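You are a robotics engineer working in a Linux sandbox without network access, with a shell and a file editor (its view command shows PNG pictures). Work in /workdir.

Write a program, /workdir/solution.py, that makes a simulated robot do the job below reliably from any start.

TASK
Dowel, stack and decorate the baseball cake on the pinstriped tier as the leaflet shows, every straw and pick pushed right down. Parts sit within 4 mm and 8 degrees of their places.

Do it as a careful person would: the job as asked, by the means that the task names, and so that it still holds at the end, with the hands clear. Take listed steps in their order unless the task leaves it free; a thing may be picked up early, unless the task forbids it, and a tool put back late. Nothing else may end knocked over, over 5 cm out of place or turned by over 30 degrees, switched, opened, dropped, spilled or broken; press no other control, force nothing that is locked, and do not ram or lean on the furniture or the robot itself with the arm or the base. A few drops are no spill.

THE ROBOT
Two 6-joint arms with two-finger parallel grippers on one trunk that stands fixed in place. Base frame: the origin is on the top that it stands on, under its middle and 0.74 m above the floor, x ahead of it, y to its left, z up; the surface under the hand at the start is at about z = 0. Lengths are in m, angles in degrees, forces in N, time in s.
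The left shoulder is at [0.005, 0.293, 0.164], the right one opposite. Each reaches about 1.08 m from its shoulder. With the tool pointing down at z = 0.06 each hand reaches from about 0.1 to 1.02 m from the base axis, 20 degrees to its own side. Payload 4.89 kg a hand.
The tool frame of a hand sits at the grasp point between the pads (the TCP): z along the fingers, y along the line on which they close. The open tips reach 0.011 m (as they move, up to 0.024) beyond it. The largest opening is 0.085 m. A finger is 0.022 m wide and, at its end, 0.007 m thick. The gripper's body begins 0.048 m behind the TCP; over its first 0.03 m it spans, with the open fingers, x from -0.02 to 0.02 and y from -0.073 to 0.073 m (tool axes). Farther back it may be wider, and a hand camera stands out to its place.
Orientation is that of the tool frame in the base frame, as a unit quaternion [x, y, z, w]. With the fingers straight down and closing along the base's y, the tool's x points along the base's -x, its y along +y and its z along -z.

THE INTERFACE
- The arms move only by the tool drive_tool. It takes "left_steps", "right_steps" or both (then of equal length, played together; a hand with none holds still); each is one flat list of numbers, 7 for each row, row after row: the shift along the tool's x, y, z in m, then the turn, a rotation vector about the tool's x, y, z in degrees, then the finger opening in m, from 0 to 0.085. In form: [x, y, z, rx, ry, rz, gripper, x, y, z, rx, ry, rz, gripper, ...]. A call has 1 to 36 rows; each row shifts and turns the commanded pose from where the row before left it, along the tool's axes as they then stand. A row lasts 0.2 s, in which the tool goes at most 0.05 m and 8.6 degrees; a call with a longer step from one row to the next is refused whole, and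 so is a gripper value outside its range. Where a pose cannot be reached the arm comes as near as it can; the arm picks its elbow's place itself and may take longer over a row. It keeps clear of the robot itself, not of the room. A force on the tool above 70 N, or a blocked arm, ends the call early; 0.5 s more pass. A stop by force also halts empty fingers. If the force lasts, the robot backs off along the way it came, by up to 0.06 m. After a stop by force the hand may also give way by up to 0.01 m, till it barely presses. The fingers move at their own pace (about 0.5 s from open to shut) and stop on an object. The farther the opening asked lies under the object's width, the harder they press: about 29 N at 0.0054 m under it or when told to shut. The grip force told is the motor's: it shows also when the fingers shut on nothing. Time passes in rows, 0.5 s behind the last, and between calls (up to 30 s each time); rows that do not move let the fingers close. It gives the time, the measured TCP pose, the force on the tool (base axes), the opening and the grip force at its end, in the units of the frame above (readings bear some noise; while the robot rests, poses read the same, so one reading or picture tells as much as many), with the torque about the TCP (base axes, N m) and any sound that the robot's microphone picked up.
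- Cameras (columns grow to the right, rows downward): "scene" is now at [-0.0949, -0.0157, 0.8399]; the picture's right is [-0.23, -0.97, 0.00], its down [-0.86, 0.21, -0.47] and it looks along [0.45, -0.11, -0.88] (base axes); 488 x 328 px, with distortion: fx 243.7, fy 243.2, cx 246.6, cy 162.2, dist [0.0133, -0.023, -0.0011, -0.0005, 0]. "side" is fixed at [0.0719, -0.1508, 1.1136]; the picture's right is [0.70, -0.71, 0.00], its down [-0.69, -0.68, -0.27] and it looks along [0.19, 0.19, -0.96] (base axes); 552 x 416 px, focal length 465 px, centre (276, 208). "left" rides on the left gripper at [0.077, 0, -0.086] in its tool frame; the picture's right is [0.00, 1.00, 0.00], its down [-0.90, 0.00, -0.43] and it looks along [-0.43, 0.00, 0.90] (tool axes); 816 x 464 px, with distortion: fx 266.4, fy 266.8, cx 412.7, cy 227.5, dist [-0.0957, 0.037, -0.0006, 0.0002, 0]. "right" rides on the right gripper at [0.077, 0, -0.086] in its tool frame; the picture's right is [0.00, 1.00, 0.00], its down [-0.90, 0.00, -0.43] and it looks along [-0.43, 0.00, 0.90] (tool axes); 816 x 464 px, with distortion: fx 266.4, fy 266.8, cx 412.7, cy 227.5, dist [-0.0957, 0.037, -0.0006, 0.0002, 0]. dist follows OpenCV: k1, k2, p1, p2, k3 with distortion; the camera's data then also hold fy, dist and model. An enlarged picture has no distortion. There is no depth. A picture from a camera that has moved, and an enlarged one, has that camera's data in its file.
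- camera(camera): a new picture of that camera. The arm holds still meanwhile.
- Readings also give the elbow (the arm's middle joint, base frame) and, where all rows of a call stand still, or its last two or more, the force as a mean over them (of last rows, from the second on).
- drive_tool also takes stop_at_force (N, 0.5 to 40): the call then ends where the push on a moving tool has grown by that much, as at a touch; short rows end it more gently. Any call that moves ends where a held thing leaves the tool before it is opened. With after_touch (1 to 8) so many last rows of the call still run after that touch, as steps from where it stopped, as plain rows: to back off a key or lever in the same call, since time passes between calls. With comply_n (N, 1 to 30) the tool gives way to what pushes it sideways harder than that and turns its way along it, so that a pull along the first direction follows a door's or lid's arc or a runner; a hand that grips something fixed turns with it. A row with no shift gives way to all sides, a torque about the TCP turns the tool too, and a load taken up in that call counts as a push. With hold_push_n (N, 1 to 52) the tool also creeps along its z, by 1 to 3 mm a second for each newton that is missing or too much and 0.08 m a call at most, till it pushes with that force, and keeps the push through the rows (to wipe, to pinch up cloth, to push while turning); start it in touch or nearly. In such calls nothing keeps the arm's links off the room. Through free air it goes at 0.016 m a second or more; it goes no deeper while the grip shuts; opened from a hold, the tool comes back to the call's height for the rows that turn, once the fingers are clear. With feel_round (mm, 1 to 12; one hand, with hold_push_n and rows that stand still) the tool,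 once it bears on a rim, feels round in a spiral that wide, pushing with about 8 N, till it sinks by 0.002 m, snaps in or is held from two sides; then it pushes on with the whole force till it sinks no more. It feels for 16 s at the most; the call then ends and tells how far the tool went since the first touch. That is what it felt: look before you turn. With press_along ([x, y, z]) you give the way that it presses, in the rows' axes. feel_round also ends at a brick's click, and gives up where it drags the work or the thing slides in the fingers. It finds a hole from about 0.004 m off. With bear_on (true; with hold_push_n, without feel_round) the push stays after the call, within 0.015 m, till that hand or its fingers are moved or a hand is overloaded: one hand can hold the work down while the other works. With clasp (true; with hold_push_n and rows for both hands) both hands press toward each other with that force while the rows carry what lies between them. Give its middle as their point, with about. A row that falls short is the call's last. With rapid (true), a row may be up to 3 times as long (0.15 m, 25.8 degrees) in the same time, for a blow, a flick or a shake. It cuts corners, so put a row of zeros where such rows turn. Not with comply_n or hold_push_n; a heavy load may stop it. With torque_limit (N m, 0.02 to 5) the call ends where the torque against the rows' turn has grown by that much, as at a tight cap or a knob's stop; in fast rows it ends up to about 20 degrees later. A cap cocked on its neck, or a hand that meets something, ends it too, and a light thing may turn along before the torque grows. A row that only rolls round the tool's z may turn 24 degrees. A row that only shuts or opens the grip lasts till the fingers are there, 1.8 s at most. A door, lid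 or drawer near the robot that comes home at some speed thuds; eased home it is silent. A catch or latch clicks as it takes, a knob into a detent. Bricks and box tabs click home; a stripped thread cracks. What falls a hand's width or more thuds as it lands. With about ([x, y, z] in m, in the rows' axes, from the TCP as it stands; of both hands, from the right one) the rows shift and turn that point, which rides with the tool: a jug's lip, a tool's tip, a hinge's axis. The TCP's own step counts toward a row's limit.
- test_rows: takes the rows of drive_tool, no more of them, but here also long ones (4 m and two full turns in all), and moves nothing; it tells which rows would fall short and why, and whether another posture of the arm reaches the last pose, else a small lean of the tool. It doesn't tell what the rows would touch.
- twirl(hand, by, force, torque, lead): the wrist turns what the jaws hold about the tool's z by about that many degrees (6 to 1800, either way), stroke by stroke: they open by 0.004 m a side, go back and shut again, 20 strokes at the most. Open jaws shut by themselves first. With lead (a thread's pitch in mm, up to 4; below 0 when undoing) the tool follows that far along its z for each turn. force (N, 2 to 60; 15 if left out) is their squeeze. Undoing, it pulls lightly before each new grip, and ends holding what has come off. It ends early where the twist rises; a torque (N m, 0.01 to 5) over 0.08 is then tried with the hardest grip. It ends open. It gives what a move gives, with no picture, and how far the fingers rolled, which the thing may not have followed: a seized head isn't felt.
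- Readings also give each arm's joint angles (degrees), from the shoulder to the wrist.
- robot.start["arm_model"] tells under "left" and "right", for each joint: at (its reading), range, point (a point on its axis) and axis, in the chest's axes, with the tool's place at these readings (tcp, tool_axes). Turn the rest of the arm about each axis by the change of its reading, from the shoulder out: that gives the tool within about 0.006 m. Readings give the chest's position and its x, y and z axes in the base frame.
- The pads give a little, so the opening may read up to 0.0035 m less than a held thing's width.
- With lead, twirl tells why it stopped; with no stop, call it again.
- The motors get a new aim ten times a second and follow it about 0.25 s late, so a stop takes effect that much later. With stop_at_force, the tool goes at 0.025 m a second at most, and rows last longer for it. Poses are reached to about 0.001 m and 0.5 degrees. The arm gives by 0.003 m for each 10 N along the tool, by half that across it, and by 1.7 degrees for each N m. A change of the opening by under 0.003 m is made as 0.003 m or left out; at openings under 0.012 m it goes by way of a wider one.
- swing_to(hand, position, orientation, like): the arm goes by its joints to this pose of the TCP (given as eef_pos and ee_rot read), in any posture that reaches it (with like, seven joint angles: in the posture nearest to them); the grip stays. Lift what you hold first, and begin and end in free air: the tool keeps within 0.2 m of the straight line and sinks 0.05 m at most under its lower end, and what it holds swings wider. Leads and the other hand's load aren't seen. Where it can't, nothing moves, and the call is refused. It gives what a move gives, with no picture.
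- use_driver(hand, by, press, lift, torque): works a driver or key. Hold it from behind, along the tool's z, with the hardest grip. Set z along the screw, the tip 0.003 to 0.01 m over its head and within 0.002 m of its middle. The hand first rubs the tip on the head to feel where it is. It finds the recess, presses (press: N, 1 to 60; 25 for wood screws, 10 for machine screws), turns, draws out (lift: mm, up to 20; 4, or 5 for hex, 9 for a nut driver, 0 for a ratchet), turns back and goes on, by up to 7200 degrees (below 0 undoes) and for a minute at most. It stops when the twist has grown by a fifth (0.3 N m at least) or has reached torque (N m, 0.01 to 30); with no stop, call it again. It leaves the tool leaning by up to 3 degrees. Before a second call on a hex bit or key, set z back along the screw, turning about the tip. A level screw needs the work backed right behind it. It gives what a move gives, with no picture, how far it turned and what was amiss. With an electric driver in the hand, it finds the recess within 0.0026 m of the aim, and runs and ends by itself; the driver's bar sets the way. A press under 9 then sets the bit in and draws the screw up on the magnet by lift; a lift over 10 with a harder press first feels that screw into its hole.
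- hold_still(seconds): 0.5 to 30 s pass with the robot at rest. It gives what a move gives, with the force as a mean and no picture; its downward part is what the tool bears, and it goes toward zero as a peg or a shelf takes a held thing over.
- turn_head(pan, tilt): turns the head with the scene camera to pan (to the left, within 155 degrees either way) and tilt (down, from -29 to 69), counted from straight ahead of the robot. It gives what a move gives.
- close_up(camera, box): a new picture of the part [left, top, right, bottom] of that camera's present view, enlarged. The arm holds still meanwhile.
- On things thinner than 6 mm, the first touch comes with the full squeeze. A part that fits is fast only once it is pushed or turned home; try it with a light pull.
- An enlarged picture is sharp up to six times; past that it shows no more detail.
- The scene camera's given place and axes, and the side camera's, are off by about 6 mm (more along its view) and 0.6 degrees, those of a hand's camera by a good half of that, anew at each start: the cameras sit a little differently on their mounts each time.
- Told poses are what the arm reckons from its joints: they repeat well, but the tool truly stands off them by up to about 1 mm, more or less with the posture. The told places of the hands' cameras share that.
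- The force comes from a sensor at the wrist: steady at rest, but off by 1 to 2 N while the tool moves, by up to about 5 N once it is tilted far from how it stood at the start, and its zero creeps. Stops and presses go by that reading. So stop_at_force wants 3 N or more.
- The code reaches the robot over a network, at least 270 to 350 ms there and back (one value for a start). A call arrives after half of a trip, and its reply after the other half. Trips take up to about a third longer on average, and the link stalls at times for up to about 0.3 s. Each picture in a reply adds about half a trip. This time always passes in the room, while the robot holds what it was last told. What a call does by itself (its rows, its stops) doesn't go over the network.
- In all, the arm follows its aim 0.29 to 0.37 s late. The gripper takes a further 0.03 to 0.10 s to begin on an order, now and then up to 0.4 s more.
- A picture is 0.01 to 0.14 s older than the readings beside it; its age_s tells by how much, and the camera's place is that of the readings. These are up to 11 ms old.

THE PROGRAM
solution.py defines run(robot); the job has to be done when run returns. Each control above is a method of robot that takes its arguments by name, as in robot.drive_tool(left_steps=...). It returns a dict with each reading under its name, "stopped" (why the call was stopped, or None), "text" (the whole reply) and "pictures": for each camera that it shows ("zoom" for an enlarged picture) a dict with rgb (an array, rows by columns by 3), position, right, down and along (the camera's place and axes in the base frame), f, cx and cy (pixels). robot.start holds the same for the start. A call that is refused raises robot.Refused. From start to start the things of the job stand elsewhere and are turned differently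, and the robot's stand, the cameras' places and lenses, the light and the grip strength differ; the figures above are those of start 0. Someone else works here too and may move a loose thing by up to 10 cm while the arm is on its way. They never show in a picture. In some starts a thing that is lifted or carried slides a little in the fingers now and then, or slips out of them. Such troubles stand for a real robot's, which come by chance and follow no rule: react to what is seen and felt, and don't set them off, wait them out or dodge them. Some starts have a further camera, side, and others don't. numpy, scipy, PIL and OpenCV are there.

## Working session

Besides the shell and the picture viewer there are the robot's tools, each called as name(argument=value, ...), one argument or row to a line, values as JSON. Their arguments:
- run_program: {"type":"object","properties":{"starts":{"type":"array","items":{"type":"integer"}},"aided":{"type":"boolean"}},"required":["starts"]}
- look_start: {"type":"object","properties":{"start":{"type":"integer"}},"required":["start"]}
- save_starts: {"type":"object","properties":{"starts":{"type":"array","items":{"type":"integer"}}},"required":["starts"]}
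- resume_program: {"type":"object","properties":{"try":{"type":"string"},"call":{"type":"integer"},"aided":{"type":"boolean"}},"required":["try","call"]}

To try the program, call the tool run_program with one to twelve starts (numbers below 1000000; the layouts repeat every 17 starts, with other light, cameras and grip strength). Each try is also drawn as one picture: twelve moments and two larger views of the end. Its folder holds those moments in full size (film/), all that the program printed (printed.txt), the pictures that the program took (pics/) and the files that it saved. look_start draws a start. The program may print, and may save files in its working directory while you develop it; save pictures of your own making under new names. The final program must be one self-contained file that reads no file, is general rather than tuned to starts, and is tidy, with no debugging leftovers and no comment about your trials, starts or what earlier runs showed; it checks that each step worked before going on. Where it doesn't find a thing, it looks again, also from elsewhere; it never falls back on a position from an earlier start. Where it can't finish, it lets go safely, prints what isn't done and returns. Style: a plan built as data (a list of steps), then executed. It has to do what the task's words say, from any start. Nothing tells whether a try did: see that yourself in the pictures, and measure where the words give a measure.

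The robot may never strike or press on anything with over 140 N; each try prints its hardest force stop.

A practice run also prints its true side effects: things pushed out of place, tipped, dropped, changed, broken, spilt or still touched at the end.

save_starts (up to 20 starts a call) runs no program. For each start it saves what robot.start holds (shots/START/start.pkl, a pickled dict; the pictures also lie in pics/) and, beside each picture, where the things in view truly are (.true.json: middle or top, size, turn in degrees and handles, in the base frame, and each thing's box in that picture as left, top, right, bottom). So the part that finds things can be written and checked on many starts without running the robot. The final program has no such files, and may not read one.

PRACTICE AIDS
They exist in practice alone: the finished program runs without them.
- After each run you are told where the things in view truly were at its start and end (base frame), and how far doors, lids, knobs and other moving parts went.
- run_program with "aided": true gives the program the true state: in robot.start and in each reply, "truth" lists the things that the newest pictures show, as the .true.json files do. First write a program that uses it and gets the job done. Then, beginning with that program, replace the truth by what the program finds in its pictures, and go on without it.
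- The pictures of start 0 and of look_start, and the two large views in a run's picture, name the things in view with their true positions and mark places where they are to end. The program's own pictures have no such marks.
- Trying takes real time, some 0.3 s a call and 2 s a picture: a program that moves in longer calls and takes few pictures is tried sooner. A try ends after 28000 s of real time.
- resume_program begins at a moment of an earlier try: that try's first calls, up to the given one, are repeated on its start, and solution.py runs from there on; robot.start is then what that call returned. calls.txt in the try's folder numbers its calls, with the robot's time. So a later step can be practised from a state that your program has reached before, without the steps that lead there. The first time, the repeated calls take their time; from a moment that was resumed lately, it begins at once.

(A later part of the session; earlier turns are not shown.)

```bash
cd /workdir; cat src/p4_view.py src/p6_survey.py src/p9m_room.py src/dev.py
```

```text
# ---------------------------------------------------------------- cameras

CAMERA_AXES = np.array([[0.0, 1.0, 0.0], [-0.902, 0.0, -0.432], [-0.432, 0.0, 0.902]])
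CLEAR_RAY = np.array([-np.sin(np.radians(10)), 0.0, np.cos(np.radians(10))])
TONES = np.array([[1 / 3, 1 / 3, 1 / 3], [1, 0, -1], [-0.5, 1, -0.5]], np.float32)
LIGHT, WARM, GREEN = range(3)
LOOK_TILTS = (10, 20, 0, 30, -10, 42, -22)


class View:
    """A hand camera's picture, with its geometry corrected by what is known of the mount."""

    def __init__(self, picture, hand):
        self.rgb = np.ascontiguousarray(picture['rgb'])
        self.focus = np.array([picture['f'], picture.get('fy', picture['f'])], float)
        self.middle = np.array([picture['cx'], picture['cy']], float)
        self.lens = np.array(picture.get('dist', np.zeros(5)), float)
        self.told = (np.array(picture['position'], float),
                     np.array([picture['right'], picture['down'], picture['along']], float))
        self.tcp, self.name = hand.position, hand.name  # dev
        self.tool, self.grey = hand.axes, hand.grey
        self.remount(hand.mount)

    @cached_property
    def _logs(self):
        return np.log(cv2.GaussianBlur(self.rgb.astype(np.float32), (0, 0), 0.7) + 10) @ TONES.T

    def measure_grey(self):
        """The tones of the bench, from a wide picture's part that is clear of the fingers."""
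        return np.median(self._logs[:len(self.rgb) * 5 // 9], axis=(0, 1))

    @cached_property
    def tones(self):
        """Brightness, warmth and greenness, as log ratios to the bench's grey."""
        return self._logs - self.grey

    def slopes(self, blur):
        """How the tones change to the right and downward, over one blur width."""
        smooth = cv2.GaussianBlur(self.tones * np.float32([1, 1, 1.5]), (0, 0), blur)
        return [slope * blur for slope in np.gradient(smooth, axis=(1, 0))]

    def remount(self, mount):
        """Applies a shift (m) and a turn (rad) of the camera, both in the tool's axes."""
        self.origin = self.told[0] + self.tool @ mount[:3]
        self.axes = self.told[1] @ Rotation.from_rotvec(self.tool @ mount[3:]).as_matrix().T

    def project(self, points):
        local = (np.asarray(points, float) - self.origin) @ self.axes.T
        flat = local[..., :2] / np.maximum(local[..., 2:], 1e-3)
        square = np.minimum((flat ** 2).sum(-1, keepdims=True), 4.0)
        return self.middle + self.focus * flat * (1 + self.lens[0] * square + self.lens[1] * square ** 2)

    def rays(self, pixels):
        bent = flat = (np.asarray(pixels, float) - self.middle) / self.focus
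        for _ in range(8):
            square = (flat ** 2).sum(-1, keepdims=True)
            flat = bent / (1 + self.lens[0] * square + self.lens[1] * square ** 2)
        return flat @ self.axes[:2] + self.axes[2]

    def on_level(self, pixels, z):
        rays = self.rays(pixels)
        return self.origin + rays * (z - self.origin[2]) / rays[..., 2:]

    def pixel_size(self, point):
        return float((point - self.origin) @ self.axes[2] / self.focus[0])

    def holds(self, points, border=2):
        pixels = self.project(points)
        return ((pixels >= border) & (pixels < np.array(self.rgb.shape[1::-1]) - border)).all(-1)

    def clear_of_fingers(self, points):
        local = (points - self.origin) @ self.tool
        return local[..., 0] > -0.66 * local[..., 2]

    def sample(self, image, points):
        """The values of an image of this view where the points appear."""
        pixels = self.project(points).astype(np.float32)
        flat = pixels.reshape(-1, 2)
        table = np.resize(flat, (len(flat) // 1000 + 1, 1000, 2))
        values = cv2.remap(image, table, None, cv2.INTER_LINEAR, borderMode=cv2.BORDER_REPLICATE)
        return values.reshape(-1, *image.shape[2:])[:len(flat)].reshape(*pixels.shape[:-1], *image.shape[2:])


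def picture(hand):
    return View(hand.rig.call('camera', camera=hand.name)['pictures'][hand.name], hand)


def close_up(hand, points, margin):
    """An enlarged picture that holds the points and `margin` metres around them."""
    lens = hand.rig.lenses[hand.name]
    axes = CAMERA_AXES @ hand.axes.T
    wide = View(dict(lens, position=hand.position + hand.axes @ CAMERA,
                     right=axes[0], down=axes[1], along=axes[2]), hand)
    points = np.atleast_2d(points)
    pixels, pad = wide.project(points), margin / wide.pixel_size(points.mean(0))
    low, high = pixels.min(0) - pad, pixels.max(0) + pad
    size = np.array(wide.rgb.shape[1::-1], float)
    box = size * np.clip(((high - low) / size).max(), 1 / 6, 1)
    corner = np.clip((low + high - box) / 2, 0, size - box)
    return zoom(hand, [*corner, *(corner + box)])


def zoom(hand, box):
    reply = hand.rig.call('close_up', camera=hand.name, box=[int(round(v)) for v in box])
    return View(reply['pictures']['zoom'], hand)


def viewpoint(hand, target, distance, yaws, tilts, ignore, partner):
    """The cheapest posture that has the target in the part of the picture clear of the fingers."""
    best = (np.inf, None)
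    for rank, tilt in enumerate(tilts):
        if best[0] <= rank:
            break
        offset = -fingers_down(0, tilt) @ (CAMERA + distance * CLEAR_RAY)
        visit = Visit(target + offset[2] * UP, 0.0, hand.opening, [target], aside=offset[0], unseen=ignore)
        axes = np.array([fingers_down(yaw, tilt) for yaw in yaws])
        joints = visit.postures(hand.arm, axes)[:, 0]
        cost = visit.costs(hand, axes, partner) + rank + np.nan_to_num(abs(joints - hand.joints)).max(1) / 100
        if cost.min() < best[0]:
            best = (cost.min(), joints[cost.argmin()])
    return best


def go_and_look(hands, target, distance, yaws=ROUND_YAWS, tilts=LOOK_TILTS, ignore=()):
    """Takes one of the hands to where its camera sees the target, if need be from farther; gives that hand."""
    for distance in distance * np.array([1, 1.5, 2.2]):
        options = [(*viewpoint(hand, target, distance, yaws, tilts, ignore, False), hand) for hand in hands]
        for cost, joints, hand in sorted(options, key=lambda o: o[0] + 6 * o[2].arm.distance(target)):
            if np.isfinite(cost):
                hand.partner.make_way(np.linspace(hand.joints, joints, 8))
                cost, joints = viewpoint(hand, target, distance, yaws, tilts, ignore, True)
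            if np.isfinite(cost) and hand.way_to(joints, partner=False)[0] is not None:
                hand.travel(joints)
                return hand
    raise OutOfReach('no camera can get there')


# ---------------------------------------------------------------- the survey

LOOK = {'base': (0.27, 0.125), 'grass': (0.22, 0.075), 'ball': (0.2, 0.06), 'rack': (0.3, 0.16)}


def glance(rig):
    """Wide pictures of the bench, for which the hands only rise and tilt."""
    views = [View(rig.lenses[hand.name], hand) for hand in rig.hands]
    moves = {}
    for hand in rig.hands:
        wrist = at_height(hand.position - Arm.TOOL * hand.axes[:, 2], 0.62)
        axes = fingers_down(180, np.clip(100 * (wrist[0] - 0.34), -20, 32))
        joints = hand.arm.solve(wrist + Arm.TOOL * axes[:, 2], axes)[0]
        if np.isfinite(joints).all():
            rows = hand.along([hand.joints, joints])
            moves[hand] = rows + rows[-1:] * 2
    if moves:
        rig.drive(moves)
    for hand in rig.hands:
        view = picture(hand)
        keepv(view, 'glance_' + hand.name)  # dev
        view.grey = hand.grey = view.measure_grey()
        views[rig.hands.index(hand)].grey = hand.grey
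        views.append(view)
    return views


def candidates(rig, views, kind):
    """Likely places of a kind of thing in wide pictures, where nothing else is known to stand."""
    found = [match for view in views for match in
             hints(view, kind, np.array([0.38, view.origin[1], 0]), (0.3, 0.56), 3)]
    taken = [thing for thing in rig.things if thing.kind in TOPS]
    taken += [thing for thing in rig.mistaken if thing.kind == kind]
    kept = []
    for _, thing in sorted(found, key=lambda match: -match[0]):
        if all(apart(thing.foot, other.foot) > 0.08 + 0.06 * (other.kind == 'base') for other in taken + kept):
            kept.append(thing)
    return kept


def add_findings(rig, views):
    """Adds what the pictures show of the things that are not known yet."""
    for kind in ('base', 'grass'):
        if not rig.all(kind):
            rig.things += candidates(rig, views, kind)[:1]
    wanted = [kinds for kinds in RACKS if not rig.all(kinds[0])]
    for rack in candidates(rig, views, 'rack') if wanted else []:
        for kinds in wanted:
            fit, sticks = max((read_rack([view], rack, kinds) for view in views), key=lambda read: read[0])
            if fit > 0.7 and not rig.all(kinds[0]):
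                rig.things += [rack, *sticks]
    if not rig.all('ball'):
        rig.things += candidates(rig, views, 'ball')[:1]
    rig.wide_views += views
    bound_room(rig)
    find_wall(rig)


def bound_room(rig):
    """Counts the bench beyond the things of the job as taken."""
    room, points = rig.room, []
    for thing in rig.things:
        points += [(x + r, y + r) for x, y, r, *_ in thing.posts() if thing.kind != 'ball']
    if points:
        far, left = np.max(points, axis=0)
        room.leaflet_foot, room.neighbour = far + 0.002, left + 0.025
        room.leaflet_end = min(thing.foot[1] for thing in rig.things if thing.kind in TOPS) + 0.08


def missing(rig):
    return [kind for kind in (*TOPS, RACKS[0][0], RACKS[1][0]) if not rig.all(kind)]


def other_viewpoints(rig, around):
    """Wide pictures from one place after another, the nearest first."""
    spots = [np.array([x, y, 0.05]) for x in (0.28, 0.48) for y in np.arange(-0.75, 0.4, 0.22)
             if rig.room.right_wall + 0.1 < y]
    for spot in sorted(spots, key=lambda spot: apart(spot, around)):
        try:
            hand = go_and_look(rig.hands, spot, 0.42, ignore=rig.things)
        except Trouble:
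            continue
        yield picture(hand)


def find_wall(rig):
    start = min([rig.right.position[1] - 0.03] + [y - r for thing in rig.things for _, y, r, *_ in thing.posts()])
    gap = first_line(rig.wide_views, edge(np.array([0.2, start, 0]), np.array([0.45, start, 0]), 40),
                     np.array([0.0, -1.0, 0.0]), 0.45)
    rig.room.right_wall = start - (0.06 if gap is None else gap - 0.015)


def find_leaflet(rig):
    """Moves the limits of the free bench out to the leaflet's foot and its right end."""
    room, base = rig.room, rig.the('base')
    hand = go_and_look(rig.hands, np.array([room.leaflet_foot + 0.03, base.foot[1], 0.03]), 0.4,
                       yaws=np.arange(150.0, 211, 10), ignore=rig.things)
    view = picture(hand)
    keepv(view, 'leaflet')  # dev
    start = np.array([room.leaflet_foot - 0.01, base.foot[1], 0])
    gap = first_line([view], edge(start, start + [0, 0.25, 0], 40), np.array([1.0, 0.0, 0.0]), 0.2)
    if gap is not None:
        room.leaflet_foot = start[0] + gap - 0.003
        start = np.array([start[0] + gap, base.foot[1] - 0.17, 0])
        gap = first_faint_line(view, start, start + [0.1, 0, 0.2], np.array([0.0, 1.0, 0.0]), 0.15)
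        room.leaflet_end = start[1] + gap - 0.005


def calibrate(hand):
    """Finds how the hand's camera sits, from the base tier's holes as seen from three sides."""
    base, views = hand.rig.the('base'), []
    for yaw, distance, tilt in ((180, 0.33, 1), (60, 0.22, 19), (300, 0.22, 11)):
        with suppress(Trouble):
            go_and_look([hand], base.top, distance, yaw + np.arange(-40.0, 41, 10),
                        sorted(LOOK_TILTS, key=lambda other: abs(other - tilt)))
            views.append(close_up(hand, base.top, 0.115))
            keepv(views[-1], 'cal_' + hand.name)  # dev
    mount = fit_mount(views, base)
    if mount is None:
        examine([hand], base)
        raise Trouble(f'the {hand.name} camera could not be checked against the base tier')
    hand.mount = mount
    note('mount', hand.name, (mount[:3] * 1000).round(1), np.degrees(mount[3:]).round(2))  # dev


def measure(rig, view, thing, reach):
    """The thing as a picture places it within `reach` of where it was, or None."""
    stacked = any(rider.kind in TOPS for rider in rig.riders(thing))
    score, seen = search(view, thing.kind, thing.foot, reach, stacked)[0]
    note('measure', thing.kind, round(score, 2), ((seen.foot - thing.foot)[:2] * 1000).round())  # dev
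    if score < SURE[thing.kind]:
        return None
    seen.yaw = thing.yaw + wrap(seen.yaw - thing.yaw, YAW_SEARCH[thing.kind][0])
    if thing.kind == 'rack':
        return fit_rack(view, seen)
    seen = fit_tier(view, seen, filled=[turn('z', -thing.yaw) @ (rider.foot - thing.foot) for rider in rig.things
                                        if rider.on is thing and (stacked or 'straw' not in rider.kind)])
    if seen and thing.kind == 'ball':
        seen.yaw = fit_ball_yaw(view, seen)
    return seen


def relocate(rig, thing, hand):
    """Looks over the bench for a thing that is not where it was: from here, then from elsewhere."""
    views = itertools.chain([picture(hand)], other_viewpoints(rig, thing.foot))
    stacked = any(rider.kind in TOPS for rider in rig.riders(thing))
    others = [other for other in rig.things if other is not thing and other.on is None]
    for reach, view in zip((0.2, 0.2, 0.3, 0.3, 0.4, 0.4), views):
        keepv(view, 'relocate')  # dev
        for _, seen in hints(view, thing.kind, at_height(thing.foot, 0), reach, 2, stacked):
            if all(apart(seen.foot, other.foot) > 0.08 for other in others):
                seen.yaw = thing.yaw + wrap(seen.yaw - thing.yaw, YAW_SEARCH[thing.kind][0])
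                rig.shift(thing, seen)
                thing.on = None
                return
    raise Trouble(f'the {thing.kind} cannot be found again')


def reread_rack(rig, view, rack):
    """Corrects where the rack's sticks stand and face, for the kinds that a close picture shows clearly."""
    sticks = rig.riders(rack)
    read = read_rack([view], rack, [stick.kind for stick in sticks])[1]
    unclear = {seen.kind for seen in read if likeness([view], seen) < 0.6}
    note('unclear', unclear)  # dev
    for stick, seen in zip(sticks, read):
        if stick.kind not in unclear:
            stick.foot, stick.yaw = seen.foot, seen.yaw


def examine(hands, thing):
    """Takes a close look at a tier or a rack and notes where it stands."""
    rig, (distance, margin) = hands[0].rig, LOOK[thing.kind]
    for _ in range(3):
        hand = go_and_look(hands, thing.top, distance, ignore=[thing, *rig.riders(thing)])
        view = close_up(hand, thing.top, margin)
        keepv(view, 'examine_' + thing.kind)  # dev
        seen = measure(rig, view, thing, 0.025)
        if seen:
            rig.shift(thing, seen)
            if thing.kind == 'rack':
                reread_rack(rig, view, thing)
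            return
        relocate(rig, thing, hand)
    raise Trouble(f'the {thing.kind} cannot be made out')


def find_the_rest(rig):
    """Looks from one place after another till nothing is missing."""
    views = other_viewpoints(rig, at_height((0.4, rig.room.right_wall + 0.2), 0))
    while missing(rig):
        view = next(views, None)
        if view is None:
            rig.mistaken.clear()
            raise Trouble('not found: ' + ', '.join(missing(rig)))
        keepv(view, 'elsewhere')  # dev
        add_findings(rig, [view])
    note('found', *['%s %s %d' % (t.kind, t.foot[:2].round(3), t.yaw) for t in rig.things if t.kind in TOPS])  # dev


def find_things(rig):
    add_findings(rig, glance(rig))
    find_the_rest(rig)


def check_cameras(rig):
    for hand in rig.hands:
        calibrate(hand)


def measure_things(rig):
    """Takes a close look at each thing; what does not bear it is looked for elsewhere."""
    find_the_rest(rig)
    for thing in sorted((t for t in rig.things if t.kind in TOPS), key=lambda t: -t.foot[1]):
        try:
            examine(rig.hands, thing)
        except OutOfReach:
            continue
        except Trouble:
            rig.mistaken.append(thing)
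            rig.things = [other for other in rig.things if thing not in (other, other.on)]
            raise
    bound_room(rig)
    find_leaflet(rig)
    note('measured', *['%s %s %.1f' % (t.kind, t.foot[:2].round(4), t.yaw) for t in rig.things if t.kind in TOPS], rig.room)  # dev


# ---------------------------------------------------------------- making room

BOARD_RADIUS, PUSH_RADIUS, PUSH_HEIGHT, PUSH_OPENING = 0.123, 0.131, 0.0275, 0.03
TOO_TIGHT = 16


def rehearse(rig, steps, spot):
    """The costs of as many of the steps in a row as the arms could do with the cake at this spot."""
    base, saved = rig.the('base'), [replace(thing) for thing in rig.things]
    rig.shift(base, replace(base, foot=spot))
    costs = list(itertools.takewhile(lambda cost: cost < TOO_TIGHT,
                                     (step.rehearse(rig, *step.arguments) for step in steps)))
    for thing, was in zip(rig.things, saved):
        vars(thing).update(vars(was))
    return costs


def way_is_free(rig, spot):
    """Whether the cake's board can slide straight to this spot."""
    base, room = rig.the('base'), rig.room
    posts = [p for thing in rig.things if thing not in (base, *rig.riders(base)) for p in thing.posts()]
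    way = np.linspace(base.foot, spot, 12) + 0.005 * UP
    gaps = np.minimum.reduce([gap_to_posts(way, posts + MAST + [hand.arm.column() for hand in rig.hands]),
                              room.leaflet_foot - way[:, 0], way[:, 1] - room.right_wall,
                              room.neighbour - way[:, 1]]) - BOARD_RADIUS
    return gaps.min() > min(0.008, gaps[0] - 0.001)


def push_job(rig, spot):
    """The fingers stand behind the board, leaning away from the cake."""
    base = rig.the('base')
    behind_board = -(PUSH_RADIUS + 0.014) * unit(spot - base.foot)
    return Job(Visit(base.foot + behind_board + 0.042 * UP, 0.16, PUSH_OPENING, []),
               Visit(spot + behind_board + 0.042 * UP, 0.16, PUSH_OPENING, [], [base, *rig.riders(base)]),
               [heading(behind_board)], [0], tilts=(-6,))


def slide_cake(rig, spot):
    base = rig.the('base')
    way, stance = unit(spot - base.foot), choose_stance(rig, push_job(rig, spot))
    hand, axes, start = stance.hand, stance.pick_axes, stance.job.pick.spot
    hand.opening = PUSH_OPENING
    hand.travel(stance.picking[-1])
    try:
        hand.go(start, axes, step=0.008, stop_at_force=6)
        hand.go(at_height(start, PUSH_HEIGHT), axes, step=0.002, stop_at_force=4)
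        if hand.position[2] > PUSH_HEIGHT + 0.003:
            raise Trouble('the fingers do not get down beside the board')
        hand.go(at_height(spot - PUSH_RADIUS * way, PUSH_HEIGHT), axes, step=0.003, stop_at_force=30)
    except Trouble:
        rig.barred_ways.append(way)
        raise
    finally:
        pushed = max((hand.position - base.foot) @ way + PUSH_RADIUS, 0)
        note('pushed', pushed, hand.force, hand.position)  # dev
        rig.shift(base, replace(base, foot=base.foot + pushed * way))
        hand.go(hand.position - 0.014 * way * (pushed > 0) + 0.005 * UP, step=0.005)
        hand.rise(stance.job.place.rise)
    examine(rig.hands, base)


def make_room(rig, steps):
    """If the cake stands too near a shoulder for the next step, slides it to where most steps can be done."""
    foot = rig.the('base').foot
    if rehearse(rig, steps[:1], foot):
        return
    ticks = np.arange(-0.165, 0.17, 0.015)
    shifts = [np.array([x, y, 0]) for x in ticks for y in ticks if 0.02 < np.hypot(x, y) < 0.17]
    spots = [foot + shift for shift in shifts if all(unit(shift) @ way < 0.995 for way in rig.barred_ways)]
    merits = [(sum(TOO_TIGHT + 4 - cost for cost in rehearse(rig, steps, spot)) - 200 * apart(spot, foot), spot)
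              for spot in spots if way_is_free(rig, spot) and least_cost(rig, push_job(rig, spot)) < TOO_TIGHT]
    merit, spot = max(merits, key=lambda pair: pair[0], default=(-np.inf, foot))
    note('room', len(merits), merit, spot - foot)  # dev
    if merit > -200 * apart(spot, foot):
        slide_cake(rig, spot)


import pickle, time
np.set_printoptions(precision=4, suppress=True, linewidth=170, legacy='1.25')
DEV = dict(n=0, rig=None, log=None)
def note(*a):
    if DEV['log'] is None: DEV['log'] = open('log.txt', 'w')
    print('%4.0f' % (DEV['rig'].state['time_s'] if DEV['rig'] else 0), *a, file=DEV['log'], flush=True)
def tr(rig, *names):
    t = rig.state.get('truth') or []
    t = t['things'] if isinstance(t, dict) else t
    return [x for x in t if any(n in x['name'] for n in names)]
def brief(ts): return ' '.join('%s%s y%s t%s z%s' % (t['name'][:4], t['centre'], t['yaw'], t['tilt'], t['foot_top_z']) for t in ts)
def keepv(view, name, **more):
    d = {k: x for k, x in view.__dict__.items() if k not in ('tones', '_logs')}; d['rgb'] = cv2.imencode('.png', view.rgb[:, :, ::-1])[1]
    DEV['n'] += 1
    pickle.dump(dict(view=d, truth=DEV['rig'] and DEV['rig'].state.get('truth'), **more), open('%03d_%s.pkl' % (DEV['n'], name.replace(' ', '_')), 'wb'))
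def save_world(rig, name):
    ts = rig.things
    pickle.dump(dict(things=[(t.kind, t.foot, t.yaw, ts.index(t.on) if t.on else None) for t in ts], room=astuple(rig.room), lenses={k: dict(p, rgb=np.array(p['rgb'].shape)) for k, p in rig.lenses.items() if k in ('left', 'right')},
                     hands=[(h.mount, h.grey, h.opening) for h in rig.hands], time=rig.state['time_s']), open(name + '.world', 'wb'))
def load_world(rig, w):
    rig.things = [Thing(k, np.array(f), y) for k, f, y, _ in w['things']]
    for t, x in zip(rig.things, w['things']): t.on = None if x[3] is None else rig.things[x[3]]
    rig.room = Room(*(np.delete(w['room'], 1) if len(w['room']) == 5 else w['room'])); rig.lenses = {k: dict(p, rgb=np.zeros(p['rgb'], np.uint8) if p['rgb'].ndim == 1 else p['rgb']) for k, p in w['lenses'].items()}
    for h, x in zip(rig.hands, w['hands']): h.mount, h.grey, h.opening = x
```

```bash
cd /workdir; cat src/p7_sticks.py; cat mk.sh mkw.sh res.sh dv.py t_46.py
```

```text
# ---------------------------------------------------------------- straws, rod and picks

STICK_OPENING, HOVER = 0.03, 0.014
FLAG_PLAY = np.array([0, 4, -4, 8, -8])       # how far a flag may stand askew between the pads
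SCAN = (0, -0.004, 0.004, -0.008, 0.008)
DITHER = [np.zeros(3)] * 2 + ring(0.0014, (0, 180, 90, 270)) + ring(0.0028, range(0, 360, 60))


@dataclass
class Seat:
    """Where a kind of stick belongs: a hole of a tier, and the stick's turn against the tier."""
    kind: str
    tier: str
    hole: np.ndarray
    turn: float = 0.0

    def mouth(self, rig):
        return rig.the(self.tier).point(self.hole, TOPS[self.tier])

    def yaw(self, rig):
        return rig.the(self.tier).yaw + self.turn

    def occupant(self, rig):
        return next((stick for stick in rig.all(self.kind, placed=True)
                     if apart(stick.foot, self.mouth(rig)) < 0.008), None)

    def fill(self, rig, stick):
        stick.foot = self.mouth(rig) - STICKS[self.kind].sink * UP
        stick.on, stick.yaw = rig.the(self.tier), self.yaw(rig)


def stick_job(rig, seat, stick):
    kind, mouth = STICKS[stick.kind], seat.mouth(rig)
    pick = Visit(stick.foot + kind.grip * UP, max(RACK_TOP - kind.racked + 0.015, 0.045), STICK_OPENING,
                 [stick.top - 0.003 * UP], [stick])
    depth = min(kind.sink, kind.grip - finger_reach(0) - 0.002)
    place = Visit(mouth + (kind.grip - depth) * UP, depth + HOVER, kind.width + 0.012,
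                  [mouth + 0.003 * UP], [stick], rig.the(seat.tier))
    if not kind.flat:
        return Job(pick, place)
    turns = seat.yaw(rig) - stick.yaw + np.arange(0, 360, kind.flat)
    if stick.kind == 'star':
        return Job(pick, place, stick.yaw + np.array([0, 180]), turns)
    return Job(pick, place, stick.yaw + 180 + FLAG_PLAY, turns, yaw_costs=abs(FLAG_PLAY) / 2)


def spare_sticks(rig, kind):
    """Those still in their rack, first the ones that are most in the right arm's way."""
    return sorted(rig.all(kind, placed=False), key=lambda stick: rig.right.arm.distance(stick.foot))


def rehearse_stick(rig, seat):
    if seat.occupant(rig):
        return 0.0
    for stick in spare_sticks(rig, seat.kind):
        cost = least_cost(rig, stick_job(rig, seat, stick))
        if np.isfinite(cost):
            seat.fill(rig, stick)
            return cost
    return np.inf


def plan_stick(rig, seat):
    trouble = Trouble(f'no {seat.kind} is left')
    for stick in spare_sticks(rig, seat.kind):
        try:
            return stick, choose_stance(rig, stick_job(rig, seat, stick))
        except Trouble as error:
            trouble = error
    raise trouble


def pinch_stick(hand, kind):
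    """Shuts the fingers on a stick, no harder than it takes to hold it."""
    for number, pinch in enumerate(kind.pinches):
        if number:
            hand.grip(kind.width + 0.009)
        hand.grip(kind.width - pinch)
        note('grip', pinch, hand.width, hand.squeeze)  # dev
        if hand.squeeze > 3.5:
            return


def take_stick(stance, stick):
    """Draws the stick out of its rack."""
    hand, kind = stance.hand, STICKS[stick.kind]
    hand.opening = STICK_OPENING
    hand.travel(stance.picking[-1])
    view = close_up(hand, [stick.top, stick.top - 0.03 * UP], 0.035)
    seen, score = fit_stick(view, stick)
    keepv(view, 'pre_' + stick.kind, stick=stick.foot, yaw=stick.yaw, kind=stick.kind)  # dev
    note('pre', stick.kind, round(score, 2), round(likeness([view], seen), 2), ((seen.foot - stick.foot)[:2] * 1000).round(1))  # dev
    if score < 0.2 or likeness([view], seen) < 0.3:
        raise Trouble(f'the {stick.kind} is not where it was')
    spot, above = seen.foot + kind.grip * UP, hand.position[2]
    hand.go(at_height(spot, above - 0.008), stance.pick_axes)
    touched = hand.feel(spot, stance.pick_axes, step=0.005, force=5)
    if not touched:
        pinch_stick(hand, kind)
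    if touched or not hand.gripping or abs(hand.width - kind.width) > 0.004:
        hand.release(STICK_OPENING)
        hand.go(at_height(hand.position, above))
        raise Trouble(f'the fingers have missed the {stick.kind}')
    hand.take(stick)
    hand.rise(stance.job.pick.rise, step=0.015)


def move_tip(hand, axes, place, **options):
    """Takes the held stick's end to a place, or till it touches something."""
    return hand.feel(place - axes @ hand.hold, axes, **options)


def back_out(hand, mouth):
    """Lifts the held stick's end off the top that it has met; if that came early, it hangs lower."""
    if hand.held_foot[2] > mouth[2] + 0.001:
        note('hangs lower', hand.held_foot[2] - mouth[2], hand.force)  # dev
        hand.note_foot(at_height(hand.held_foot, mouth[2] - 0.001))
    hand.rise(mouth[2] + 0.005 - hand.held_foot[2], step=0.004)


def hover(hand, axes, mouth, offset):
    """Takes the held stick's end to a place just above the hole; a touch counts if it comes twice."""
    for _ in range(3):
        if not all(move_tip(hand, axes, mouth + offset, step=step) for step in (0.002, 0.001)):
            return
        back_out(hand, mouth)


def look_at_tip(hand, mouth):
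    view = close_up(hand, [hand.held_foot + 0.025 * UP, mouth], 0.018)
    keepv(view, 'aim_' + hand.held.kind, tip=hand.held_foot, hole=mouth, kind=hand.held.kind)  # dev
    return view


def find_hole(hand, mouth):
    """Where a hole is seen, or None; the held stick steps aside while it hides too much of it."""
    for aside in (0, 0.007, 0.007):
        if aside:
            hand.feel(hand.position + aside * unit(at_height(hand.axes[:, 0], 0)), step=0.002)
        seen = fit_hole(look_at_tip(hand, mouth), mouth, hand.held_foot, STICKS[hand.held.kind].stem)
        if seen is not None:
            return seen
    return None


def find_tip(hand, axes, mouth):
    """Notes where the held stick's end is, by holding its edge in front of the dark hole."""
    stem, ray = STICKS[hand.held.kind].stem, mouth - hand.position - axes @ CAMERA
    away = unit(at_height(ray, 0))
    for offset in SCAN:
        hover(hand, axes, mouth, offset * away + min(stem * -ray[2] / (ray @ away), HOVER) * UP)
        seen = fit_tip(look_at_tip(hand, mouth), at_height(mouth, hand.held_foot[2]), stem, hand.position)
        if seen is not None:
            hand.note_foot(seen)
            return


def sound_tip(hand, axes, mouth):
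    """Draws the held stick out, and notes how low it hangs by touching the rim of the hole with it."""
    rim = mouth - 0.005 * unit(at_height(axes[:, 0], 0))
    hand.rise(mouth[2] + 0.025 - hand.held_foot[2], step=0.004)
    move_tip(hand, axes, rim + 0.025 * UP, step=0.002)
    if move_tip(hand, axes, rim - 0.012 * UP, step=0.0007):
        note('sounded', hand.held_foot[2] - mouth[2])  # dev
        hand.note_foot(at_height(hand.held_foot, mouth[2] - 0.001))


def enter_hole(hand, axes, mouth):
    """Feels whether the held stick's end goes into a hole here."""
    hover(hand, axes, mouth, 0.0025 * UP)
    for force in (3, 5):
        move_tip(hand, axes, mouth - 0.008 * UP, step=0.0007, force=force)
        note('entry', force, ((hand.held_foot - mouth) * 1000).round(1))  # dev
        if hand.held_foot[2] < mouth[2] - 0.0052:
            return True
    return False


def push_home(hand, axes, mouth, sink):
    """Pushes the held stick down till it bottoms, or as far as the fingers can follow; gives the depth."""
    level, limit = mouth - axes @ hand.hold, STICKS[hand.held.kind].grip - finger_reach(0) - 0.002
    hand.feel(level - (limit if limit < sink else sink - 0.009) * UP, axes, step=0.003, force=4)
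    for force in (4, 5.5):
        if limit > sink or level[2] - hand.position[2] < limit - 0.002:
            hand.feel(level - min(sink + 0.008, limit) * UP, axes, force=force)
        note('home', round((level[2] - hand.position[2]) * 1000, 1), bool(hand.rig.state['stopped']))  # dev
        if level[2] - hand.position[2] > min(sink, limit) - 0.007:
            break
    return level[2] - hand.position[2]


def sink_stick(hand, axes, mouth, sink):
    """Works the held stick into a hole that is `sink` deep; a straw is later pressed the rest of the way."""
    enough = min(sink - 0.007, 0.025 if 'straw' in hand.held.kind else sink)
    for offset in DITHER:
        find_tip(hand, axes, mouth)
        if enter_hole(hand, axes, mouth + offset):
            if push_home(hand, axes, mouth + offset, sink) > enough:
                return
            sound_tip(hand, axes, mouth)
        back_out(hand, mouth)
    raise Trouble(f'the {hand.held.kind} does not go into its hole')


def return_stick(stance):
    """Stands the held stick in its rack again."""
    hand, stick, place = stance.hand, stance.hand.held, stance.job.place
    if apart(hand.position, place.spot) < 0.01:
        hand.go(at_height(hand.position, place.spot[2] + place.rise), step=0.008)
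    hand.travel(stance.picking[-1])
    slot = at_height(stick.foot, RACK_TOP)
    seen = find_hole(hand, slot)
    sink_stick(hand, stance.pick_axes, slot if seen is None else seen, RACK_TOP - stick.foot[2])
    hand.release(STICK_OPENING)
    hand.rise(stance.job.pick.rise)


def insert_stick(stance, mouth):
    """Sets the held stick into a hole and lets go; gives where the hole was seen."""
    hand, kind = stance.hand, STICKS[stance.hand.held.kind]
    hand.travel(stance.placing[-1])
    mouth = find_hole(hand, mouth)
    if mouth is None:
        raise Trouble('the hole is not where it was')
    sink_stick(hand, stance.place_axes, mouth, kind.sink)
    hand.release(kind.width + 0.012)
    return mouth


def press_straw(hand, straw):
    """Presses a straw flush with the shut finger tips."""
    above = hand.position
    hand.grip(0.004)
    flush = straw.top + finger_reach(0) * UP
    hand.feel(flush + 0.024 * UP, step=0.004)
    hand.feel(flush + 0.0005 * UP, force=5)
    hand.go(above)


def check_stick(hand, stick):
    """Makes sure by a close picture that the stick stands in its hole, and a straw flush."""
    for _ in range(3):
        view = close_up(hand, [stick.top, stick.top - 0.02 * UP], 0.03)
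        keepv(view, 'after_' + stick.kind, stick=stick.foot, yaw=stick.yaw, kind=stick.kind)  # dev
        if 'straw' in stick.kind:
            pride = straw_pride(view, stick)
            note('pride', pride)  # dev
            if pride is None:
                break
            if pride < 0.0025:
                return
            press_straw(hand, stick)
        else:
            seen, score = fit_stick(view, stick)
            note('stands', round(score, 2), round(likeness([view], seen), 2), ((seen.foot - stick.foot)[:2] * 1000).round(1))  # dev
            if score > 0.18 and likeness([view], seen) > 0.2:
                return
            break
    raise Trouble(f'the {stick.kind} is not seen to be home')


def set_stick(rig, seat):
    stick = seat.occupant(rig)
    if stick:
        hand = go_and_look(rig.hands, stick.top, 0.15, tilts=(20, 30, 10), ignore=rig.things)
        check_stick(hand, stick)
        return
    stick, stance = plan_stick(rig, seat)
    hand = stance.hand
    try:
        take_stick(stance, stick)
        mouth = insert_stick(stance, seat.mouth(rig))
    except Trouble:
        if hand.held and hand.gripping:
            return_stick(stance)
        raise
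    seat.fill(rig, stick)
    stick.foot = at_height(mouth, stick.foot[2])
    hand.rise(0.04)
    check_stick(hand, stick)
    note('true', brief(sorted(tr(rig, stick.kind.split()[-1]), key=lambda t: apart(t['centre'], mouth))[:1]), mouth)  # dev
#!/bin/sh
cd /workdir; cat src/p[0-9]*.py src/dev.py "$@" > solution.py
#!/bin/sh
# mkw.sh WORLDFILE exp.py
cd /workdir; python3 -c "
import pickle,sys,numpy as np
w=pickle.load(open('$1','rb'))
for p in w['lenses'].values(): p['rgb']=np.array(p['rgb'].shape) if p['rgb'].ndim>1 else p['rgb']
print('WORLD =',repr(pickle.dumps(w)))" > /tmp/w.py; shift; ./mk.sh /tmp/w.py "$@"
#!/bin/sh
# res.sh RUN STEPNAME : build a solution that goes on after that step
cd /workdir; n=$(echo "$2" | tr ' ' '_'); w=runs/$1/w_$n.world; [ -f $w ] || w=runs/$1/w.world
cat > /tmp/r.py <<F
def _resume(rig, steps):
    load_world(rig, pickle.loads(WORLD)); return steps[[s.name for s in steps].index('$2') + 1:]
DEV['resume'] = _resume
_Rig = Rig
def Rig(robot):
    robot.start.setdefault('pictures', {}); return _Rig(robot)
F
./mkw.sh $w /tmp/r.py; python3 -c "
import pickle,solution; w=pickle.load(open('$w','rb')); t=w.get('time')
if t: print([l for l in open('runs/$1/calls.txt') if float(l.split()[1])<=t+0.05][-1])"
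import os,pickle,cv2,numpy as np,glob
G={}
def load_src():
    src=''.join(open(f).read() for f in sorted(glob.glob('/workdir/src/p[0-9]*.py')))
    import types,sys
    m=types.ModuleType('sol'); sys.modules['sol']=m; open('/tmp/sol_all.py','w').write(src); exec(compile(src,'/tmp/sol_all.py','exec'),m.__dict__); return m
S=load_src(); S.note=S.keepv=lambda *a,**k:None
np.set_printoptions(precision=4,suppress=True,linewidth=170)
def lv(path):
    d=pickle.load(open(path,'rb')); v=S.View.__new__(S.View); v.__dict__.update(d['view']); v.rgb=np.ascontiguousarray(cv2.imdecode(v.rgb,1)[:,:,::-1]); v.extra={k:x for k,x in d.items() if k!='view'}
    if getattr(v,'grey',None) is None:
        v.grey=v.measure_grey()
        if 'first_' not in path and 'glance' not in path:
            h='left' if 'left.pkl' in path else 'right' if 'right.pkl' in path else None
            h=h or ('left' if 'straw' in path or 'rod' in path else 'right')
            f=lv(os.path.dirname(path)+'/first_%s.pkl'%h); v.grey=f.grey
    return v
def bgr(v): return np.ascontiguousarray(v.rgb[:,:,::-1])
from tile import tile
import sim,os
def tw(s):
    w=sim.world(s%17,S.__dict__); return w
def of(w,k): return [t for t in w if t.kind==k]
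FIRST=[d for d in sorted(glob.glob('runs/018_start*')+glob.glob('runs/020_start*'))]
D20=sorted(glob.glob('runs/020_start*'))
def sn(d): return int(d.split('start')[-1])
def mount_of(d):
    f=d+'/mount.pkl'
    if not os.path.exists(f):
        fs=sorted(glob.glob(d+'/cal*.pkl')); h=fs[0].split('_')[-1][:-4]
        pickle.dump((h,S.fit_mount([lv(x) for x in fs+[d+'/first_%s.pkl'%h]],of(tw(sn(d)),'base')[0])),open(f,'wb'))
    return pickle.load(open(f,'rb'))
from dv import *
exec(open('src/dev.py').read().split('def save_world')[1].join(['def save_world','']),S.__dict__)
class Robot:
    class Refused(Exception): pass
def rig_of(d,w):
    w=pickle.load(open(d+'/'+w+'.world','rb'))
    r=Robot(); r.start=pickle.load(open('shots/0/start.pkl','rb')); rig=S.Rig(r); S.load_world(rig,w); return rig
if __name__=='__main__':
    rig=rig_of('runs/038_start46','w_checking_the_cameras'); print(rig.room)
    ball=rig.the('ball'); h=rig.right
    for tilt in S.LOOK_TILTS:
        offset=-S.fingers_down(0,tilt)@(S.CAMERA+0.2*S.CLEAR_RAY)
        visit=S.Visit(ball.top+offset[2]*S.UP,0.0,h.opening,[ball.top],aside=offset[0])
        axes=np.array([S.fingers_down(y,tilt) for y in S.ROUND_YAWS]); J=visit.postures(h.arm,axes)[:,0]
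        g=h.space(partner=False).gaps(J,h.opening); i=g.min(1).argmax(); print(tilt,J[i].round(),g[i],h.space().shoulder_gap(h.joints[0],J[i:i+1,0]))
    print(h.joints)
```

```bash
cd /workdir; tail -n 45 runs/057_start63/log.txt | cut -c1-220; echo ------; tail -n 50 runs/057_start83/log.txt | cut -c1-220; ls runs/057_start63 | tail -40 | tr '\n' ' '; ls runs/057_start83/*.pkl | tail -20
```

```text
1097 home 23.0 True
1100 stands 0.65 0.88 [0.5 6.7]
1100 true  [ 0.3998 -0.5023  0.107 ]
1100 == yellow pennant
1100 stance right 0.4 0
1109 pre yellow pennant 0.51 1.0 [-1.2 -4.1]
1117 grip 0 0.0059 0.0
1120 grip 0.0004 0.0059 0.1
1123 grip 0.0004 0.0063 0.0
1126 grip 0.0008 0.0059 3.7
1133 hole 0.77 [0.  0.1] 0.42
1136 tip 0.43 [ 1.3 -2.5] -0.3
1140 tip 0.13 [-3.9 -3.1] -0.7
1143 tip 0.18 [ 3.2 -4. ] -0.9
1147 tip -0.0 [-5.1 -2.9] -0.6
1151 tip 0.24 [ 3.7 -1.5] 2.2
1158 entry 3 [ 0.5 -0.3 -1.1]
1162 entry 5 [-0.4  0.4 -6.7]
1170 home 28.9 False
1173 stands 0.11 0.0 [ 4.2 -9.1]
1173 TROUBLE the yellow pennant is not seen to be home
1173 == yellow pennant
1176 measure base 0.97 [ 0. -2.]
1180 stands 0.41 0.0 [-4.  -8.1]
1180 TROUBLE the yellow pennant is not seen to be home
1180 == yellow pennant
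1183 measure base 0.98 [0. 0.]
1186 stands 0.42 0.0 [-3.9 -7.6]
1186 TROUBLE the yellow pennant is not seen to be home
1186 == yellow pennant
1189 measure base 0.97 [0. 0.]
1192 stands 0.43 0.0 [-3.1 -7.3]
1192 TROUBLE the yellow pennant is not seen to be home
1192 == star
1192 stance right 0.3 0
1197 pre star 0.66 1.0 [-1.4  0.4]
1205 grip 0 0.0079 0.6
1208 grip 0.0004 0.0083 0.1
1211 grip 0.0004 0.0076 3.7
1218 hole 0.74 [ 0.  -0.2] 0.0
1221 tip 0.59 [ 1.1 -1.9] -0.4
1229 entry 3 [-0.4 -0.2 -7.4]
1235 home 22.4 True
1239 stands 0.95 1.0 [0.3 0.1]
1239 true  [ 0.3389 -0.5643  0.247 ]
------
1057 hole 0.47 [-4.9  1.8] 0.9
1059 hole 0.46 [-4.7  0.9] 0.9
1066 hole 0.2 [3.1 1.4] 0.28
1069 hole 0.18 [ 1.8 -1.3] 0.58
1071 hole 0.24 [-5.4  2.6] 0.7
1075 tip 0.03 [-0.2  1.1] 0.4
1078 tip 0.03 [-6.  1.] 0.9
1082 tip 0.03 [-4.6  2.2] 0.5
1087 hangs lower 0.005466383973170737 [-0.4 -1.8  2. ]
1091 tip 0.03 [-6.   1.1] 0.4
1095 tip 0.03 [-2.2  0.4] 0.4
1104 entry 3 [-0.9 -0.3 -7.4]
1112 home 44.7 False
1116 TROUBLE the hole is not where it was
1116 == yellow pennant
1121 measure rack 0.83 [12. 22.]
1121 unclear {'yellow pennant'}
1127 measure base 0.93 [-2.  0.]
1127 stance right 2.0 8
1133 pre yellow pennant 0.11 0.17 [ -7.1 -10.1]
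1133 TROUBLE the yellow pennant is not where it was
1133 == yellow pennant
1136 measure rack 0.85 [0. 0.]
1136 unclear {'yellow pennant'}
1142 measure base 0.94 [0. 0.]
1142 stance right 2.0 16
1147 pre yellow pennant 0.04 0.0 [-0.7 -7.4]
1147 TROUBLE the yellow pennant is not where it was
1147 == yellow pennant
1153 measure rack 0.86 [0. 0.]
1153 unclear {'yellow pennant'}
1159 measure base 0.96 [0. 0.]
1159 stance right 2.0 16
1164 pre yellow pennant 0.04 0.0 [ 0.3 -5.4]
1164 TROUBLE the yellow pennant is not where it was
1164 == star
1164 stance right 0.8 8
1168 pre star 0.46 1.0 [1.1 0.9]
1175 grip 0 0.008 0.4
1178 grip 0.0004 0.008 0.4
1181 grip 0.0004 0.008 0.1
1185 grip 0.0008 0.0077 4.2
1191 hole 0.74 [ 0.9 -0.3] 0.0
1194 tip 0.47 [1.8 0.7] 0.4
1197 tip 1.06 [-1.8  0.9] 0.4
1202 entry 3 [-0.   0.5 -0.9]
1207 entry 5 [-0.8 -0.3 -7.1]
1212 home 22.8 True
1216 stands 0.81 1.0 [ 0.1 -0.9]
1216 true  [ 0.3843 -0.1306  0.247 ]
090_aim_yellow_pennant.pkl 091_aim_yellow_pennant.pkl 092_after_yellow_pennant.pkl 093_examine_base.pkl 094_after_yellow_pennant.pkl 095_examine_base.pkl 096_after_yellow_pennant.pkl 097_examine_base.pkl 098_after_yellow_pennant.pkl 099_pre_star.pkl 100_aim_star.pkl 101_aim_star.pkl 102_after_star.pkl calls.txt film film.png log.txt pics printed.txt solution.py w_ball.world w_candle_1.world w_candle_2.world w_candle_3.world w_candle_4.world w_candle_5.world w_checking_the_cameras.world w_finding_the_parts.world w_grass_tier.world w_long_straw_1.world w_long_straw_2.world w_long_straw_3.world w_long_straw_4.world w_measuring_the_parts.world w_red_pennant.world w_rod.world w_short_straw_1.world w_short_straw_2.world w_short_straw_3.world w_star.world runs/057_start83/094_aim_yellow_pennant.pkl
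runs/057_start83/095_aim_yellow_pennant.pkl
runs/057_start83/096_aim_yellow_pennant.pkl
runs/057_start83/097_aim_yellow_pennant.pkl
runs/057_start83/098_aim_yellow_pennant.pkl
runs/057_start83/099_aim_yellow_pennant.pkl
runs/057_start83/100_examine_rack.pkl
runs/057_start83/101_examine_base.pkl
runs/057_start83/102_pre_yellow_pennant.pkl
runs/057_start83/103_examine_rack.pkl
runs/057_start83/104_examine_base.pkl
runs/057_start83/105_pre_yellow_pennant.pkl
runs/057_start83/106_examine_rack.pkl
runs/057_start83/107_examine_base.pkl
runs/057_start83/108_pre_yellow_pennant.pkl
runs/057_start83/109_pre_star.pkl
runs/057_start83/110_aim_star.pkl
runs/057_start83/111_aim_star.pkl
runs/057_start83/112_aim_star.pkl
runs/057_start83/113_after_star.pkl
```

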